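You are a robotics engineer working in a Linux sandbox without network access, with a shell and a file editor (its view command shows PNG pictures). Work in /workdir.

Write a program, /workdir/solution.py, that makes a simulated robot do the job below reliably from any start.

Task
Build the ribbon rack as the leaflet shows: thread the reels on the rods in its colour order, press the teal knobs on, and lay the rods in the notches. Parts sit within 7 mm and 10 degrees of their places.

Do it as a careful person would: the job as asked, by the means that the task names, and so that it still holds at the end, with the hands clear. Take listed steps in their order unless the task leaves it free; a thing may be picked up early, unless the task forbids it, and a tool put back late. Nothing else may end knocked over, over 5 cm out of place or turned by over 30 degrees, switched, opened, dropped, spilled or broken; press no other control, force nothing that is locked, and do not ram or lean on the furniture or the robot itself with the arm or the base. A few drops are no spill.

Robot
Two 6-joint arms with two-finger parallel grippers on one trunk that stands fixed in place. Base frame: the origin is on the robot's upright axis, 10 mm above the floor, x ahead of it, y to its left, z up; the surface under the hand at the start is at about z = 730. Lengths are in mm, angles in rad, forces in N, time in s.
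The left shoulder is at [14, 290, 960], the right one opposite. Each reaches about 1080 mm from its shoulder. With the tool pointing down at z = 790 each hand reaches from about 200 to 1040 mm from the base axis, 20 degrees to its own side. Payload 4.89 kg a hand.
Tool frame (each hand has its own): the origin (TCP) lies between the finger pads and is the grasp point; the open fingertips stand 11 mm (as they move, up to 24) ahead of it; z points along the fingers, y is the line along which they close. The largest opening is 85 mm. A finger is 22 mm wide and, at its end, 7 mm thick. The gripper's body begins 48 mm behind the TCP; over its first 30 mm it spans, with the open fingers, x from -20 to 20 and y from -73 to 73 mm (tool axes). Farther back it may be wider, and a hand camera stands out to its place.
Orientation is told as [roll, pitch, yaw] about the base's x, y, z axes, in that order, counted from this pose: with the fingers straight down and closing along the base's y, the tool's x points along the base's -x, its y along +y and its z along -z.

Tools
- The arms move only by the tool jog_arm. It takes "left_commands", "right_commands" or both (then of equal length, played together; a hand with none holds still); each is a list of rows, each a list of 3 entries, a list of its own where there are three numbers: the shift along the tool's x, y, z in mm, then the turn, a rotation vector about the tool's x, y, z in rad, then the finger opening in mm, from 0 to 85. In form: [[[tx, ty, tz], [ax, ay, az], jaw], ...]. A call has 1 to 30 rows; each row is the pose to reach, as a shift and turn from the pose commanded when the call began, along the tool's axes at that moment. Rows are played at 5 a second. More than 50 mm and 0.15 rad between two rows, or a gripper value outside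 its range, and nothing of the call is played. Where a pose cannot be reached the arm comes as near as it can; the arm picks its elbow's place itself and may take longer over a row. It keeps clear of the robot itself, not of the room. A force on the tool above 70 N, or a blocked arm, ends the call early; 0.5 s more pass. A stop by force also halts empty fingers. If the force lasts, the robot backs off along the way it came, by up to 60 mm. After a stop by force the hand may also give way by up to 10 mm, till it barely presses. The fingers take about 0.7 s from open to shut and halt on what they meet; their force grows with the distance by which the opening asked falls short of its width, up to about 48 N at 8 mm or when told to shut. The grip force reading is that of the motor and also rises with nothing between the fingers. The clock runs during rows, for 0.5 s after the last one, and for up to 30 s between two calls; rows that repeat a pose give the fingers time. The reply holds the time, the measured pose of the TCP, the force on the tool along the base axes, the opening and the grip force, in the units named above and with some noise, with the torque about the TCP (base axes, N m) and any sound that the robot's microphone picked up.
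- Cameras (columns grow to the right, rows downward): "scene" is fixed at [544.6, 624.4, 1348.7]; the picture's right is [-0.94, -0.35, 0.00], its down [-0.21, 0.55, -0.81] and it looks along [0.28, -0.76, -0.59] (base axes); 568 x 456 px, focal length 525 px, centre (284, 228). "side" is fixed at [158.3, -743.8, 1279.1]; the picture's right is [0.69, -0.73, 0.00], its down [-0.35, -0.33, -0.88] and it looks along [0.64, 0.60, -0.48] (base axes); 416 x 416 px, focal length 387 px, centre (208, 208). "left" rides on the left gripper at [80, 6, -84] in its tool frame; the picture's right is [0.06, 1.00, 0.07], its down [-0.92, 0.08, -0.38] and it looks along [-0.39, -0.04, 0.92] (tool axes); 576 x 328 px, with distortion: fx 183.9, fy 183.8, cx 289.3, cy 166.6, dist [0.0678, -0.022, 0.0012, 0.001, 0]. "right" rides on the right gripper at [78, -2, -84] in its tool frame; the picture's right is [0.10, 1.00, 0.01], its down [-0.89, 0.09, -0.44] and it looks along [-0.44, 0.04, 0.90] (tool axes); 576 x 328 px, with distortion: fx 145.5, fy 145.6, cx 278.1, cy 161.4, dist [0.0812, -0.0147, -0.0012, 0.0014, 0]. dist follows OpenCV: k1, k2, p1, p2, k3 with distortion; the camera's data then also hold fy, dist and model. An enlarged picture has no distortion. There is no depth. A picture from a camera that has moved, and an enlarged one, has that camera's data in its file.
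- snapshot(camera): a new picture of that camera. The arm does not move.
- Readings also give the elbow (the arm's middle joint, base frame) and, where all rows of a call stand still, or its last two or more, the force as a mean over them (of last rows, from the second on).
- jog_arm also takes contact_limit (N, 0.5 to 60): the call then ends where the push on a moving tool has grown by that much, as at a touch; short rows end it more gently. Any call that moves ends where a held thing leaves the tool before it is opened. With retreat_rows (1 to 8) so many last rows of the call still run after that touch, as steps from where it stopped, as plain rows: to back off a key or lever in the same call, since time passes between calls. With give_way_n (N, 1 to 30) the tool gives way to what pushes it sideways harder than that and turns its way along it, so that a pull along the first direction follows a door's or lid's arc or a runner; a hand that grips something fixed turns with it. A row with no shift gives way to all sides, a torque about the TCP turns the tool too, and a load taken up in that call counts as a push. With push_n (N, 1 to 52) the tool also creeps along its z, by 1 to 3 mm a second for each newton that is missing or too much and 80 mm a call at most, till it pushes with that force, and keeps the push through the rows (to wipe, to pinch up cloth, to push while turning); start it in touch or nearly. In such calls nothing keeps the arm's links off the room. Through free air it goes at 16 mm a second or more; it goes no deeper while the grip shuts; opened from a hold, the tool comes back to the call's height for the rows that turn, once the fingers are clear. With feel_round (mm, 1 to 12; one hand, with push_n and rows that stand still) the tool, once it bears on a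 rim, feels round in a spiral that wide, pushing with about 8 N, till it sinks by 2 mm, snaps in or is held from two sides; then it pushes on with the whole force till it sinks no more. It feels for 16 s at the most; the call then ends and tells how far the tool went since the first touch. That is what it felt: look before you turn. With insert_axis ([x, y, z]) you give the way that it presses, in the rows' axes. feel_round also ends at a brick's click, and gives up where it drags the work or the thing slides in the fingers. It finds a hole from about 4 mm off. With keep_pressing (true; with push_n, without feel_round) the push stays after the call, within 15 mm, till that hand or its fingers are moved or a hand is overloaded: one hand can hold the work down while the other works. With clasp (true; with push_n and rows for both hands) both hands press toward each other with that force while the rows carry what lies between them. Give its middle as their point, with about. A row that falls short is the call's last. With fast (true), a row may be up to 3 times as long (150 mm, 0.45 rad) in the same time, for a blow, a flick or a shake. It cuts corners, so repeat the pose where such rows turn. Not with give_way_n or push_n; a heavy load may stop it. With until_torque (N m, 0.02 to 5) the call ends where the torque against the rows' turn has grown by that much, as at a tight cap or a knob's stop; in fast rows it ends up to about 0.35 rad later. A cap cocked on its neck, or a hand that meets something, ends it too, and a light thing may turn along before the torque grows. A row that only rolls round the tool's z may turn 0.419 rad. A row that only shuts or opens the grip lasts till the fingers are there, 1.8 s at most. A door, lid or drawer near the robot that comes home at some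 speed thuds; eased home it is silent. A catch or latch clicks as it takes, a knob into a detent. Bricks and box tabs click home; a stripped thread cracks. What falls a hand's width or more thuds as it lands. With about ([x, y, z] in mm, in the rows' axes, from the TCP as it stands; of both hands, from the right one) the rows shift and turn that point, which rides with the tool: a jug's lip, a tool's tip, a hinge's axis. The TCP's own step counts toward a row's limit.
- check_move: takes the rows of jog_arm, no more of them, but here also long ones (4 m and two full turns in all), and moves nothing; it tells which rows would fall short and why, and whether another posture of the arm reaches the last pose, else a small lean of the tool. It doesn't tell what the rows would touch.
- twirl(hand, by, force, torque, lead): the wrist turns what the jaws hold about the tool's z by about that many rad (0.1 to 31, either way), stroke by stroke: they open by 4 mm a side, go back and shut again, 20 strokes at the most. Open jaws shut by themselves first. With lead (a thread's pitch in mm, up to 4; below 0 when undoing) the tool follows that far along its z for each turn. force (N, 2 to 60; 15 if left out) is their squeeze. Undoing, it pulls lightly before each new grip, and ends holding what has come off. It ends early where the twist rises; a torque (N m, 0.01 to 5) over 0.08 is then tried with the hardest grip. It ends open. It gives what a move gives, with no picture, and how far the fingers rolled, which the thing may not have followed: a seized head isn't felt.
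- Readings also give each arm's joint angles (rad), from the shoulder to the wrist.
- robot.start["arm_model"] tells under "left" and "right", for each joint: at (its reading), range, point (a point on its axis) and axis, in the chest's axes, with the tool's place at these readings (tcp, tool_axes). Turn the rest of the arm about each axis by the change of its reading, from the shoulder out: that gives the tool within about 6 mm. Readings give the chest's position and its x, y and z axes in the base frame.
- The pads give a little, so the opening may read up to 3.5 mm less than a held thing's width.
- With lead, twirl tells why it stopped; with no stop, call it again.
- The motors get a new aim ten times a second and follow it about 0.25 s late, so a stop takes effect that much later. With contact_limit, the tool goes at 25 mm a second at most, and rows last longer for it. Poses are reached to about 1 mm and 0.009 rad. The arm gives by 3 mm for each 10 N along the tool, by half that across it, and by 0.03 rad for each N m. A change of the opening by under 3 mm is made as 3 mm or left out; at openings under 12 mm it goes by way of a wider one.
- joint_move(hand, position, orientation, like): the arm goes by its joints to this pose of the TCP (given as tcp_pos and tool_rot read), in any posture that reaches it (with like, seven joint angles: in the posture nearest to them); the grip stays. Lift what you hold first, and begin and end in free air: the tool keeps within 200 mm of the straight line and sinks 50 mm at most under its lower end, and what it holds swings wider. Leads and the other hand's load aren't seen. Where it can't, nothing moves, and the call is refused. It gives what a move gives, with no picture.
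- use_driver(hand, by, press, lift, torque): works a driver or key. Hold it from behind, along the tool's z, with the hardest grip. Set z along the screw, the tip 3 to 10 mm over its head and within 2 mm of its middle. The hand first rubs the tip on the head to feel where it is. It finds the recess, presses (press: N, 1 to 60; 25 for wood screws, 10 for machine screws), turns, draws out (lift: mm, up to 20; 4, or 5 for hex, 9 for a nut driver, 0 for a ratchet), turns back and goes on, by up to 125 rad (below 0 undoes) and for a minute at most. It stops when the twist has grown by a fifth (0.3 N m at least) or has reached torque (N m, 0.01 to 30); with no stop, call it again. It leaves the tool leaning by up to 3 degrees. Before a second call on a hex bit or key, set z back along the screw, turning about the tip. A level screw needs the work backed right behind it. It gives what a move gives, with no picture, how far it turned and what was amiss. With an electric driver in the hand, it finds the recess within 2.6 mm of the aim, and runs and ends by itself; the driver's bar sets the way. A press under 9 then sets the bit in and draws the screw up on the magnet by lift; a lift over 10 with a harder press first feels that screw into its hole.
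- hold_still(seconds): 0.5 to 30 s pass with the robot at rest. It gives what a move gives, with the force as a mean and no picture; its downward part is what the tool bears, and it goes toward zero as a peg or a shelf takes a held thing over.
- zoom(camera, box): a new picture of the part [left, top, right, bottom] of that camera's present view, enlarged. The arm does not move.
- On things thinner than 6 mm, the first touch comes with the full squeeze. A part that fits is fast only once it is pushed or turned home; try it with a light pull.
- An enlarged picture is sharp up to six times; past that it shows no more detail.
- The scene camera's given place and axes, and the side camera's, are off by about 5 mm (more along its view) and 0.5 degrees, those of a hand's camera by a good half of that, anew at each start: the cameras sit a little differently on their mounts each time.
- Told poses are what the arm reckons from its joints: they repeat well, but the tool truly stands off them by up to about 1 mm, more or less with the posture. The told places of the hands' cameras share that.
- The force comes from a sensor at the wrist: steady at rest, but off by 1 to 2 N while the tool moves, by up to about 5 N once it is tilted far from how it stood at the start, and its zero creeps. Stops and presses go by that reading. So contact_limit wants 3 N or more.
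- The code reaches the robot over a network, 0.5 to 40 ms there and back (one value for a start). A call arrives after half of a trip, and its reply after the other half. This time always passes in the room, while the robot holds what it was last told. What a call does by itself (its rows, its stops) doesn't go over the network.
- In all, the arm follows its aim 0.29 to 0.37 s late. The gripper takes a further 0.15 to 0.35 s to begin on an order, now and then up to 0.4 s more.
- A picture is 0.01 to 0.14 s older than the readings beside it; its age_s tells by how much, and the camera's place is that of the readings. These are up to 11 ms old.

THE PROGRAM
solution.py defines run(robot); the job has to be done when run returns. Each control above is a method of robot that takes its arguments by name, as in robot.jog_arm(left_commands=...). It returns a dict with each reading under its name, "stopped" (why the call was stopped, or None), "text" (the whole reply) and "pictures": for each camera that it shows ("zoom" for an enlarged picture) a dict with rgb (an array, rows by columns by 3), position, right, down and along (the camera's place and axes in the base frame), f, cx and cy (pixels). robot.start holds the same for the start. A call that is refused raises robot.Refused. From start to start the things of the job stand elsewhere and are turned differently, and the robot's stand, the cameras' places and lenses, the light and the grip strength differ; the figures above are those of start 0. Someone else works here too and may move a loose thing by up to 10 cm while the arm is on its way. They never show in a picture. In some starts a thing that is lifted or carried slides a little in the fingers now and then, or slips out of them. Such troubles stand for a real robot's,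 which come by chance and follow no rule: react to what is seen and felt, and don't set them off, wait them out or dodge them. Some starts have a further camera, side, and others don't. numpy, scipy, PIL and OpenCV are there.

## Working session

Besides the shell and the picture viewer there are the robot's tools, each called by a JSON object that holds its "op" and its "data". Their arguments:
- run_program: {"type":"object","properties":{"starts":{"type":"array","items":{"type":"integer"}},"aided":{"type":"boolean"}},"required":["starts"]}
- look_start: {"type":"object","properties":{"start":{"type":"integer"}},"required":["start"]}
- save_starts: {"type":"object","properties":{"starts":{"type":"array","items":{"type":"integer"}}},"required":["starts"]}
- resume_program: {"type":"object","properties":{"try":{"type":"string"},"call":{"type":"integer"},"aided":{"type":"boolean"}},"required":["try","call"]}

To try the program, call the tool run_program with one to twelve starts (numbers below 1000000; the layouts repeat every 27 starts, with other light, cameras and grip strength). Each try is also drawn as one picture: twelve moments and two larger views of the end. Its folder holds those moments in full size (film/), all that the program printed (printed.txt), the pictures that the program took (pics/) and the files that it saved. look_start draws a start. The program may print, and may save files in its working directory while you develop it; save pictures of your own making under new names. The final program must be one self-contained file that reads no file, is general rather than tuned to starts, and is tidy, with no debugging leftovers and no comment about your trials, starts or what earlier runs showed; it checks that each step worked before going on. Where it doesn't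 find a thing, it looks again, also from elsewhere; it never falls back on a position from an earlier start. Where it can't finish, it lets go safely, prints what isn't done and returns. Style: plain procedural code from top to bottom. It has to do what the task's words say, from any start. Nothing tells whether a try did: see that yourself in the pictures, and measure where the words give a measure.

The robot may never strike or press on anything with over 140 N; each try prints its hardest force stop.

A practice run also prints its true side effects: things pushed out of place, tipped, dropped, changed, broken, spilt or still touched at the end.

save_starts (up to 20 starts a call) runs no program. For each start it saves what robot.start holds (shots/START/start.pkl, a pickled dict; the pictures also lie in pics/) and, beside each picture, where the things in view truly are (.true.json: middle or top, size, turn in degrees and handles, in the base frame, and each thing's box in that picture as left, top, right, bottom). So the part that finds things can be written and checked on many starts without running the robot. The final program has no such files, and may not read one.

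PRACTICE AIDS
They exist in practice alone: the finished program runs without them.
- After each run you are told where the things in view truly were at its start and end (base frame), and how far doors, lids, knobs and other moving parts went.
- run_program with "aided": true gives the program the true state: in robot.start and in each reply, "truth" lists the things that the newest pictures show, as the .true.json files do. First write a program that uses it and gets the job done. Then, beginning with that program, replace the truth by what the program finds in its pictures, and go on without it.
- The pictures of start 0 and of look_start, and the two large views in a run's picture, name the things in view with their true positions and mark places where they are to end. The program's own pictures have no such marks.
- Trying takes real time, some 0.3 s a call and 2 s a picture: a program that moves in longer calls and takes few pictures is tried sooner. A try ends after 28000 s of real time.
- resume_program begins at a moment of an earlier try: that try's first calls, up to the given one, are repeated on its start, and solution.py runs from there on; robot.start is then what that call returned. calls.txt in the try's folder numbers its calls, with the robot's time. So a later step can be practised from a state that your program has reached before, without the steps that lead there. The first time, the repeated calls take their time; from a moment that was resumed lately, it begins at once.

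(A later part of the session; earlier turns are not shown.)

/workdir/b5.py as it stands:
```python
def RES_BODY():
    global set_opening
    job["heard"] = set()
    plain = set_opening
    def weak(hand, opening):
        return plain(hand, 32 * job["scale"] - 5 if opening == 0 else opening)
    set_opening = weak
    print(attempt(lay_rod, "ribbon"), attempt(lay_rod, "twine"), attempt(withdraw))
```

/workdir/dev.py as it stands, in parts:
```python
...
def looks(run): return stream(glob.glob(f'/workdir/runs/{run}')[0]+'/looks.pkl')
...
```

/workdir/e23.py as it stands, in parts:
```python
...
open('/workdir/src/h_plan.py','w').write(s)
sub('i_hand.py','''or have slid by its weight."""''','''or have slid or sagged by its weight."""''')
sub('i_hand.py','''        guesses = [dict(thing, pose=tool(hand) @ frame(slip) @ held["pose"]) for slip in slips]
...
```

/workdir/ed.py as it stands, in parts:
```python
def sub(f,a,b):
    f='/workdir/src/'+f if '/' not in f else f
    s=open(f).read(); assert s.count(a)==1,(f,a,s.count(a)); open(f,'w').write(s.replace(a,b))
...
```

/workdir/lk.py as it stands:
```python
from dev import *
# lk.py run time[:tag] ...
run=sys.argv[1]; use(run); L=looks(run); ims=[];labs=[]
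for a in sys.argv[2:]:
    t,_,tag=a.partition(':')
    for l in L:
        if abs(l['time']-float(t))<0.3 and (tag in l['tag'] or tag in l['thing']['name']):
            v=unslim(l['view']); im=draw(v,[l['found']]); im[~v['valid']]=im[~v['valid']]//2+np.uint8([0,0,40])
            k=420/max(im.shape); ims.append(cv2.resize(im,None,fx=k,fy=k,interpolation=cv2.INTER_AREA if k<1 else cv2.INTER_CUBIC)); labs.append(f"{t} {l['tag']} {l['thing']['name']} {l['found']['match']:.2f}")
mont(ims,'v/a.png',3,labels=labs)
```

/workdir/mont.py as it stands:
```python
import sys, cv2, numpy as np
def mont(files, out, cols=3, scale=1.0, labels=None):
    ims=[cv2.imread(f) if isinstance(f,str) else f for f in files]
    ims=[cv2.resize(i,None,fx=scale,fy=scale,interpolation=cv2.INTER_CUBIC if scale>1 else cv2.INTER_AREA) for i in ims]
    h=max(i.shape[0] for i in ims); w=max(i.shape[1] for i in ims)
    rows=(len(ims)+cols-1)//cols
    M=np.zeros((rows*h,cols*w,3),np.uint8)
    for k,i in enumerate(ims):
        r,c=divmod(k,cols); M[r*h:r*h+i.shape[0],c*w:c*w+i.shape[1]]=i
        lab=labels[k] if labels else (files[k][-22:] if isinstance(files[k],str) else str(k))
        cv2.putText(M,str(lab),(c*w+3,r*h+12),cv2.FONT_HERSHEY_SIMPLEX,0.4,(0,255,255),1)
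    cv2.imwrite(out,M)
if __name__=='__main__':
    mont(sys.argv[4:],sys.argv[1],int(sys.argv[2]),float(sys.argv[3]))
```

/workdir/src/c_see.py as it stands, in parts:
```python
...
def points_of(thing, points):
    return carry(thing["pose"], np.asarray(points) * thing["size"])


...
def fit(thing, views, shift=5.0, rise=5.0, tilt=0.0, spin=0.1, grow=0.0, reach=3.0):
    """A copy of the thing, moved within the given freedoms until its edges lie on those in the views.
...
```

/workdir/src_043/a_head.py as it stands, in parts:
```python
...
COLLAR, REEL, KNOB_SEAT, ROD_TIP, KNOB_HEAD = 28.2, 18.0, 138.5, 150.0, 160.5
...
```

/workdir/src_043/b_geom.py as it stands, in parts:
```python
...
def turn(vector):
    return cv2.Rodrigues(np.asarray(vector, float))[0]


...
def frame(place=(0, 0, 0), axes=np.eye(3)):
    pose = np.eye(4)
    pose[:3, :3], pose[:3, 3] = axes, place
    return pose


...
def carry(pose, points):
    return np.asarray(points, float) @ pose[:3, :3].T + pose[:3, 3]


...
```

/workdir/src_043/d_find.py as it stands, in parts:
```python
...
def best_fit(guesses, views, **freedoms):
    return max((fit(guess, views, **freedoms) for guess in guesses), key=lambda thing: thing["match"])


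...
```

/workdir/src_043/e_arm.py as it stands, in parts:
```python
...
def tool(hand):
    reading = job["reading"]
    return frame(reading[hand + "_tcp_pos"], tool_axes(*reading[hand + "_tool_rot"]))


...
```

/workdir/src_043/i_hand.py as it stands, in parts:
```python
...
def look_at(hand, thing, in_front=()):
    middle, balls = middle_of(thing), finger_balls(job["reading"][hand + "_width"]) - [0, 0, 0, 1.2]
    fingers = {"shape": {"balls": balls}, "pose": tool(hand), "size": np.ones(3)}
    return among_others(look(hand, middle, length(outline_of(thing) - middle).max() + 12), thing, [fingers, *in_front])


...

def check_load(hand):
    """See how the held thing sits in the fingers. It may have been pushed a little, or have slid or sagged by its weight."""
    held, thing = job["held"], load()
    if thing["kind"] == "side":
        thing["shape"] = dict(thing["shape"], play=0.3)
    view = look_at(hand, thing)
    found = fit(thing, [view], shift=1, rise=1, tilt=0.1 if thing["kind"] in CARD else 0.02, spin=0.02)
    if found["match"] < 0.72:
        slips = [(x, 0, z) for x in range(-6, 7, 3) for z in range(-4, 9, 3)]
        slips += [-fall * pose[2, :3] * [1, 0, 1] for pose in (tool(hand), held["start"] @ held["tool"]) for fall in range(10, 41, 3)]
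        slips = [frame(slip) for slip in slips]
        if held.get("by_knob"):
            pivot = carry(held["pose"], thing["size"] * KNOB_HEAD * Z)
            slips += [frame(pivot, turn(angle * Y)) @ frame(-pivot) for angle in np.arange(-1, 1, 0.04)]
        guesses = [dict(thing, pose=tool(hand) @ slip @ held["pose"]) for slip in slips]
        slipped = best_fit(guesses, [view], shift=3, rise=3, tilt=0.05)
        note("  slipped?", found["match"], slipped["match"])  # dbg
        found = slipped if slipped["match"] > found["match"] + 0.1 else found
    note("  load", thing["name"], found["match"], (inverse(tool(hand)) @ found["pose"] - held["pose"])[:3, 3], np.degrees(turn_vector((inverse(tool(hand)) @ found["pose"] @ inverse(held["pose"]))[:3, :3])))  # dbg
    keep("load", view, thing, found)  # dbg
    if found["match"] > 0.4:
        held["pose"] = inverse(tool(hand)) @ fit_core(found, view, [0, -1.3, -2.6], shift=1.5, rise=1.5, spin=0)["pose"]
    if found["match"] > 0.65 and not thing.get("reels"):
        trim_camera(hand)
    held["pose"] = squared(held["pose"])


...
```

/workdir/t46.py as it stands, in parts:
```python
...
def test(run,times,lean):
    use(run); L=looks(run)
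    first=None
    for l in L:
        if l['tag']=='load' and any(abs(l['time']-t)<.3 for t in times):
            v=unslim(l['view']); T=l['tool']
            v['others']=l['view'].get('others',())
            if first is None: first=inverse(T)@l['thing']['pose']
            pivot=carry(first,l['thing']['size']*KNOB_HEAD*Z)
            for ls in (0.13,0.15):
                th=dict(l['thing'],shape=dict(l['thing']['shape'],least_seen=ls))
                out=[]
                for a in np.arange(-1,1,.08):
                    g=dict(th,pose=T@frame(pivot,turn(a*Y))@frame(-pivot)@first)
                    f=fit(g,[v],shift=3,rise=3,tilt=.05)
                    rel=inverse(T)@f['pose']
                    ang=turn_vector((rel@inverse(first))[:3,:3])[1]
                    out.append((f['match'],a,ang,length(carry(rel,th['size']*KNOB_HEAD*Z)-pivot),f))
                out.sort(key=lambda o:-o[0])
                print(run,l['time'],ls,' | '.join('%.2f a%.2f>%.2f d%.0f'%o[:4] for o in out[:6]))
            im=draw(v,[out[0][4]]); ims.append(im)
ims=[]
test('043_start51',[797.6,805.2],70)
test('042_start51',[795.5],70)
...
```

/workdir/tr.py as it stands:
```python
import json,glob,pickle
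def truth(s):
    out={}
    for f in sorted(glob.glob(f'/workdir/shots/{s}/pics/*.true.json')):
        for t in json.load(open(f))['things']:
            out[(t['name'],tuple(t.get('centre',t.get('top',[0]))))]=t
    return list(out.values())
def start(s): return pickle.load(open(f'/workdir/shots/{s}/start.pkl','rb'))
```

```bash
cd /workdir && cat > e25.py <<'E'
from ed import *
sub('i_hand.py', '''        slips = [frame(slip) for slip in slips]
        if held.get("by_knob"):
            pivot = carry(held["pose"], thing["size"] * KNOB_HEAD * Z)
            slips += [frame(pivot, turn(angle * Y)) @ frame(-pivot) for angle in np.arange(-1, 1, 0.04)]
        guesses = [dict(thing, pose=tool(hand) @ slip @ held["pose"]) for slip in slips]
''', '''        guesses = [dict(thing, pose=tool(hand) @ frame(slip) @ held["pose"]) for slip in slips] + sags
''')
sub('i_hand.py', '''    view = look_at(hand, thing)
    found = fit(thing, [view], shift=1, rise=1, tilt=0.1''', '''    view, sags = look_at(hand, thing), sagging(hand, thing) if held.get("by_knob") else []
    found = fit(thing, [view], shift=1, rise=1, tilt=0.1''')
sub('i_hand.py', '''        found = slipped if slipped["match"] > found["match"] + 0.1 else found
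''', '''        found = slipped if slipped["match"] > found["match"] + 0.1 else found
    if sags and found["match"] < 0.6:
        end_on = dict(thing["shape"], least_seen=0.1)
        found = best_fit([dict(guess, shape=end_on) for guess in sags], [view], shift=3, rise=3, tilt=0.05)
''')
sub('i_hand.py', '''def check_load(hand):''', '''def sagging(hand, rod):
    """Copies of a rod that is held by its knob, swung between the pads by various angles."""
    pivot = points_of(rod, KNOB_HEAD * Z)
    swings = [frame(pivot, turn(angle * tool(hand)[:3, 1])) @ frame(-pivot) for angle in np.arange(-1, 1, 0.04)]
    return [dict(rod, pose=swung @ rod["pose"]) for swung in swings]


def check_load(hand):''')
E
python e25.py && ./res.sh 041_start51 487 b5.py && grep -n "def sagging" -A36 src/i_hand.py
```

```text
101:def sagging(hand, rod):
102-    """Copies of a rod that is held by its knob, swung between the pads by various angles."""
103-    pivot = points_of(rod, KNOB_HEAD * Z)
104-    swings = [frame(pivot, turn(angle * tool(hand)[:3, 1])) @ frame(-pivot) for angle in np.arange(-1, 1, 0.04)]
105-    return [dict(rod, pose=swung @ rod["pose"]) for swung in swings]
106-
107-
108-def check_load(hand):
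109-    """See how the held thing sits in the fingers. It may have been pushed a little, or have slid or sagged by its weight."""
110-    held, thing = job["held"], load()
111-    if thing["kind"] == "side":
112-        thing["shape"] = dict(thing["shape"], play=0.3)
113-    view, sags = look_at(hand, thing), sagging(hand, thing) if held.get("by_knob") else []
114-    found = fit(thing, [view], shift=1, rise=1, tilt=0.1 if thing["kind"] in CARD else 0.02, spin=0.02)
115-    if found["match"] < 0.72:
116-        slips = [(x, 0, z) for x in range(-6, 7, 3) for z in range(-4, 9, 3)]
117-        slips += [-fall * pose[2, :3] * [1, 0, 1] for pose in (tool(hand), held["start"] @ held["tool"]) for fall in range(10, 41, 3)]
118-        guesses = [dict(thing, pose=tool(hand) @ frame(slip) @ held["pose"]) for slip in slips] + sags
119-        slipped = best_fit(guesses, [view], shift=3, rise=3, tilt=0.05)
120-        note("  slipped?", found["match"], slipped["match"])  # dbg
121-        found = slipped if slipped["match"] > found["match"] + 0.1 else found
122-    if sags and found["match"] < 0.6:
123-        end_on = dict(thing["shape"], least_seen=0.1)
124-        found = best_fit([dict(guess, shape=end_on) for guess in sags], [view], shift=3, rise=3, tilt=0.05)
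125-    note("  load", thing["name"], found["match"], (inverse(tool(hand)) @ found["pose"] - held["pose"])[:3, 3], np.degrees(turn_vector((inverse(tool(hand)) @ found["pose"] @ inverse(held["pose"]))[:3, :3])))  # dbg
126-    keep("load", view, thing, found)  # dbg
127-    if found["match"] > 0.4:
128-        held["pose"] = inverse(tool(hand)) @ fit_core(found, view, [0, -1.3, -2.6], shift=1.5, rise=1.5, spin=0)["pose"]
129-    if found["match"] > 0.65 and not thing.get("reels"):
130-        trim_camera(hand)
131-    held["pose"] = squared(held["pose"])
132-
133-
134-def tool_for(goal, height=0.0):
135-    """The tool's pose, turned no more than is needed, that holds its load so high over the goal."""
136-    now = load()
137-    if now["kind"] != "side":
```

{"op": "resume_program", "data": {"try": "041_start51", "call": 487, "aided": true}}

```text
start 51: the program ran to its end; ended at 886 s after 78 calls; force stops 0; side effects: none; picture: runs/044_start51/film.png
truly, at the start (base frame, mm): ribbon rack base middle [653.0, -89.0, 757.0], turned -81.0 degrees; rack side middle [747.0, 181.0, 806.0], turned 85.0 degrees; reel rod middle [775.0, 132.0, 827.0], turned 142.0 degrees; pink twine reel middle [678.0, 129.0, 764.0], turned 42.0 degrees; yellow twine reel middle [483.0, -490.0, 760.0], turned 76.0 degrees; green twine reel middle [684.0, 245.0, 764.0], turned 98.0 degrees; blue twine reel middle [485.0, -251.0, 764.0], turned 42.0 degrees; purple twine reel middle [589.0, 45.0, 757.0], turned -58.0 degrees; red twine reel middle [628.0, -272.0, 764.0], turned -94.0 degrees; rack side middle [724.0, -407.0, 806.0], turned 77.0 degrees; reel rod middle [580.0, -354.0, 827.0], turned -162.0 degrees; blue ribbon reel middle [749.0, -218.0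, 757.0], turned -142.0 degrees; red ribbon reel middle [683.0, 317.0, 762.0], turned 126.0 degrees; yellow ribbon reel middle [776.0, -391.0, 763.0], turned 87.0 degrees; purple ribbon reel middle [457.0, 187.0, 761.0], turned 151.0 degrees; pink ribbon reel middle [596.0, 185.0, 764.0], turned 90.0 degrees
truly, at the end (base frame, mm): ribbon rack base middle [655.0, -90.0, 757.0], turned -81.0 degrees; rack side middle [645.0, -28.0, 801.0], turned 10.0 degrees; reel rod middle [620.0, -88.0, 803.0], turned 9.0 degrees; pink twine reel middle [614.0, -52.0, 802.0], turned -171.0 degrees; yellow twine reel middle [617.0, -69.0, 802.0], turned 10.0 degrees; green twine reel middle [620.0, -89.0, 802.0], turned -171.0 degrees; blue twine reel middle [623.0, -107.0, 802.0], turned -171.0 degrees; purple twine reel middle [626.0, -123.0, 802.0], turned -171.0 degrees; red twine reel middle [629.0, -140.0, 802.0], turned 8.0 degrees; rack side middle [665.0, -151.0, 801.0], turned 9.0 degrees; reel rod middle [688.0, -77.0, 836.0], turned 9.0 degrees; blue ribbon reel middle [682.0, -42.0, 835.0], turned 9.0 degrees; red ribbon reel middle [685.0, -59.0, 835.0], turned 9.0 degrees; yellow ribbon reel middle [688.0, -76.0, 835.0], turned -171.0 degrees; purple ribbon reel middle [691.0, -96.0, 835.0], turned -171.0 degrees; pink ribbon reel middle [694.0, -113.0, 835.0], turned 9.0 degrees
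Trouble: the twine rod is not where it was expected
True True True
```

```bash
cd /workdir; awk "/lay_rod \('twine/{p=1} p" runs/044*/log.txt | cut -c1-170
```

```text
 777.0 STEP lay_rod ('twine',) 0 call 511
 777.0 take twine rod right 12.68 [491.25 -56.2  746.74] 0.0 -70.0
 783.0   place twine rod 0.91 [-2.61 -1.11  0.01]
 783.0   core 0.44 [-0.39  0.04  0.01]
 785.2   place twine rod 0.94 [0.41 0.14 0.01]
 785.2   core 0.49 [-0.48 -0.06  0.03]
 788.6   width 30.4 30.52 18.2 [ 0.23 -0.61  0.08]
 795.4   slipped? 0.38 0.46
 795.4   load twine rod 0.86 [39.01  0.01 61.09] [ 0.03 27.74  0.12]
 795.4   core 0.3 [ 0.02 -0.53  0.14]
 804.0   slipped? 0.37 0.58
 804.0   load twine rod 0.9 [-4.78 -0.75 -2.5 ] [ 0.04 -1.54  0.02]
 804.0   core 0.33 [0.29 0.05 1.2 ]
 812.7   stop stopped in row 12 (right hand): the force on the tool changed by as much as was asked; the
 812.7   down [ 0.22 -0.33 -1.97] [0.5, -1.5, 1.1]
 815.8   aside? 0.06 0.12
 815.8   place twine rod 0.06 [-3.99  0.02 -0.  ]
 815.8 TROUBLE the twine rod is not where it was expected
 815.8 STEP lay_rod ('twine',) 1 call 527
 838.6 stock [('twine rod', (0.98, [469.0, 26.0, 750.0], 1))]
 838.6 take twine rod right 39.63 [468.88  25.68 750.11] 0.65 -65.0
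 854.1   place twine rod 0.92 [ 0.67 -1.51 -0.04]
 854.1   core 0.34 [-0.1   0.22 -0.02]
 856.7   place twine rod 0.83 [ 0.27  0.53 -0.05]
 856.7   core 0.37 [ 0.15  0.23 -0.03]
 860.3   width 37.3 38.15 19.1 [-0.29  0.33  0.46]
 869.1   slipped? 0.6 0.83
 869.1   load twine rod 0.83 [-5.21  1.28  7.4 ] [-0.09  0.45 -0.23]
 869.1   core 0.7 [-0.3  -0.11  0.82]
 869.1   place base 0.89 [-1.17 -0.13 -0.01]
 877.6   in [-0.08  0.26 -0.39] [0. 0. 0.] [0.9, 2.3, 0.7]
 880.9   place base 0.91 [-0.06 -0.49 -0.01]
 880.9   place twine rod 0.78 [ 1.21 -0.52 -0.05]
 880.9   core 0.6 [ 0.07 -0.02 -0.05]
 880.9 STEP withdraw () 0 call 564
```

```bash
cd /workdir && python lk.py 044_start51 804.0 815.8 && python - <<'E'
from dev import *
for l in looks('044_start51'):
    if abs(l['time']-815.8)<.3: print(l['thing']['pose'], l['tool'])
E
```

```text
[[  1.     0.     0.   488.22]
 [  0.     1.     0.    23.67]
 [  0.     0.     1.   746.6 ]
 [  0.     0.     0.     1.  ]] [[  -0.72   -0.01   -0.69  493.1 ]
 [  -0.01    1.     -0.     24.  ]
 [   0.69    0.     -0.72 1012.8 ]
 [   0.      0.      0.      1.  ]]
```

View /workdir/v/a.png

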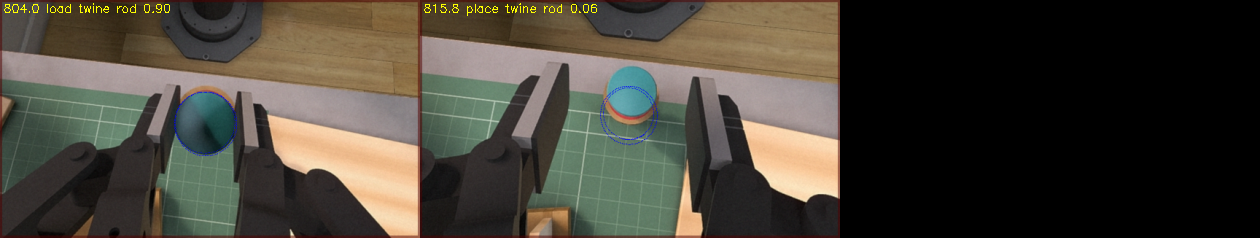

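```bash
cd /workdir && sed -i 's/for ls in (0.13,0.15)/for ls in (0.1,0.13,0.15,0.17)/; s/np.arange(-1,1,.08)/np.arange(0,1,.04)/' t46.py && python - <<'E'
s=open('t46.py').read()
s=s[:s.index("test('043")]+"test('044_start51',[795.4,804.0],70)\ntest('043_start51',[797.6,805.2],70)\n"
open('t47.py','w').write(s)
E
python t47.py | cut -c1-150
```

```text
044_start51 795.4 0.1 0.86 a0.48>0.48 d2 | 0.74 a0.44>0.45 d2 | 0.71 a0.52>0.52 d1 | 0.64 a0.32>0.32 d2 | 0.64 a0.60>0.60 d1 | 0.63 a0.36>0.37 d2
044_start51 795.4 0.13 0.86 a0.48>0.48 d2 | 0.68 a0.44>0.45 d2 | 0.67 a0.52>0.52 d1 | 0.64 a0.32>0.32 d2 | 0.62 a0.36>0.37 d2 | 0.61 a0.60>0.60 d1
044_start51 795.4 0.15 0.76 a0.48>0.48 d2 | 0.61 a0.32>0.32 d2 | 0.59 a0.44>0.45 d2 | 0.59 a0.24>0.26 d2 | 0.58 a0.28>0.30 d2 | 0.58 a0.52>0.52 d1
044_start51 795.4 0.17 0.67 a0.48>0.48 d2 | 0.56 a0.24>0.26 d2 | 0.54 a0.32>0.32 d2 | 0.52 a0.44>0.45 d2 | 0.51 a0.28>0.30 d2 | 0.51 a0.52>0.52 d1
044_start51 804.0 0.1 0.82 a0.52>0.54 d2 | 0.82 a0.56>0.58 d2 | 0.68 a0.44>0.44 d1 | 0.67 a0.48>0.48 d2 | 0.65 a0.68>0.70 d2 | 0.59 a0.64>0.65 d2
044_start51 804.0 0.13 0.75 a0.56>0.58 d2 | 0.72 a0.52>0.54 d2 | 0.66 a0.48>0.48 d2 | 0.65 a0.68>0.70 d2 | 0.59 a0.64>0.65 d2 | 0.57 a0.36>0.36 d2
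044_start51 804.0 0.15 0.65 a0.56>0.58 d2 | 0.65 a0.68>0.70 d2 | 0.62 a0.52>0.54 d2 | 0.57 a0.48>0.48 d2 | 0.57 a0.72>0.73 d2 | 0.54 a0.64>0.65 d2
044_start51 804.0 0.17 0.61 a0.68>0.70 d2 | 0.57 a0.56>0.58 d2 | 0.57 a0.72>0.73 d2 | 0.55 a0.52>0.54 d2 | 0.51 a0.28>0.28 d0 | 0.51 a0.48>0.48 d2
043_start51 797.6 0.1 0.88 a0.48>0.49 d2 | 0.83 a0.44>0.45 d2 | 0.73 a0.52>0.52 d2 | 0.69 a0.32>0.33 d2 | 0.67 a0.40>0.41 d2 | 0.65 a0.28>0.30 d2
043_start51 797.6 0.13 0.88 a0.48>0.49 d2 | 0.78 a0.44>0.45 d2 | 0.69 a0.32>0.33 d2 | 0.66 a0.52>0.52 d2 | 0.65 a0.28>0.30 d2 | 0.62 a0.36>0.37 d2
043_start51 797.6 0.15 0.78 a0.48>0.49 d2 | 0.68 a0.44>0.45 d2 | 0.66 a0.32>0.33 d2 | 0.65 a0.28>0.30 d2 | 0.59 a0.24>0.26 d2 | 0.57 a0.52>0.52 d2
043_start51 797.6 0.17 0.69 a0.48>0.49 d2 | 0.60 a0.44>0.45 d2 | 0.58 a0.28>0.30 d2 | 0.58 a0.32>0.33 d2 | 0.57 a0.24>0.26 d2 | 0.53 a0.16>0.18 d2
043_start51 805.2 0.1 0.83 a0.48>0.50 d2 | 0.82 a0.52>0.53 d2 | 0.82 a0.56>0.57 d2 | 0.67 a0.44>0.45 d1 | 0.65 a0.60>0.62 d2 | 0.64 a0.64>0.66 d2
043_start51 805.2 0.13 0.83 a0.48>0.50 d2 | 0.74 a0.56>0.57 d2 | 0.71 a0.52>0.53 d2 | 0.64 a0.64>0.66 d2 | 0.63 a0.72>0.73 d2 | 0.61 a0.60>0.62 d2
043_start51 805.2 0.15 0.73 a0.48>0.50 d2 | 0.64 a0.56>0.57 d2 | 0.63 a0.72>0.73 d2 | 0.61 a0.52>0.53 d2 | 0.57 a0.64>0.66 d2 | 0.57 a0.68>0.69 d2
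043_start51 805.2 0.17 0.65 a0.48>0.50 d2 | 0.63 a0.72>0.73 d2 | 0.56 a0.56>0.57 d2 | 0.54 a0.52>0.53 d2 | 0.53 a0.68>0.69 d2 | 0.53 a0.76>0.77 d2
```

```bash
cd /workdir && sed -i 's/least_seen=0.1)/least_seen=0.14)/' src/i_hand.py && grep -n least_seen src/*.py && ./build.sh
```

```text
src/c_see.py:227:    fewest = thing["shape"].get("least_seen", 0.3) * len(shape_edges(thing["shape"], thing["shape"]["pitch"])[0])
src/i_hand.py:123:        end_on = dict(thing["shape"], least_seen=0.14)
1821 solution.py
```

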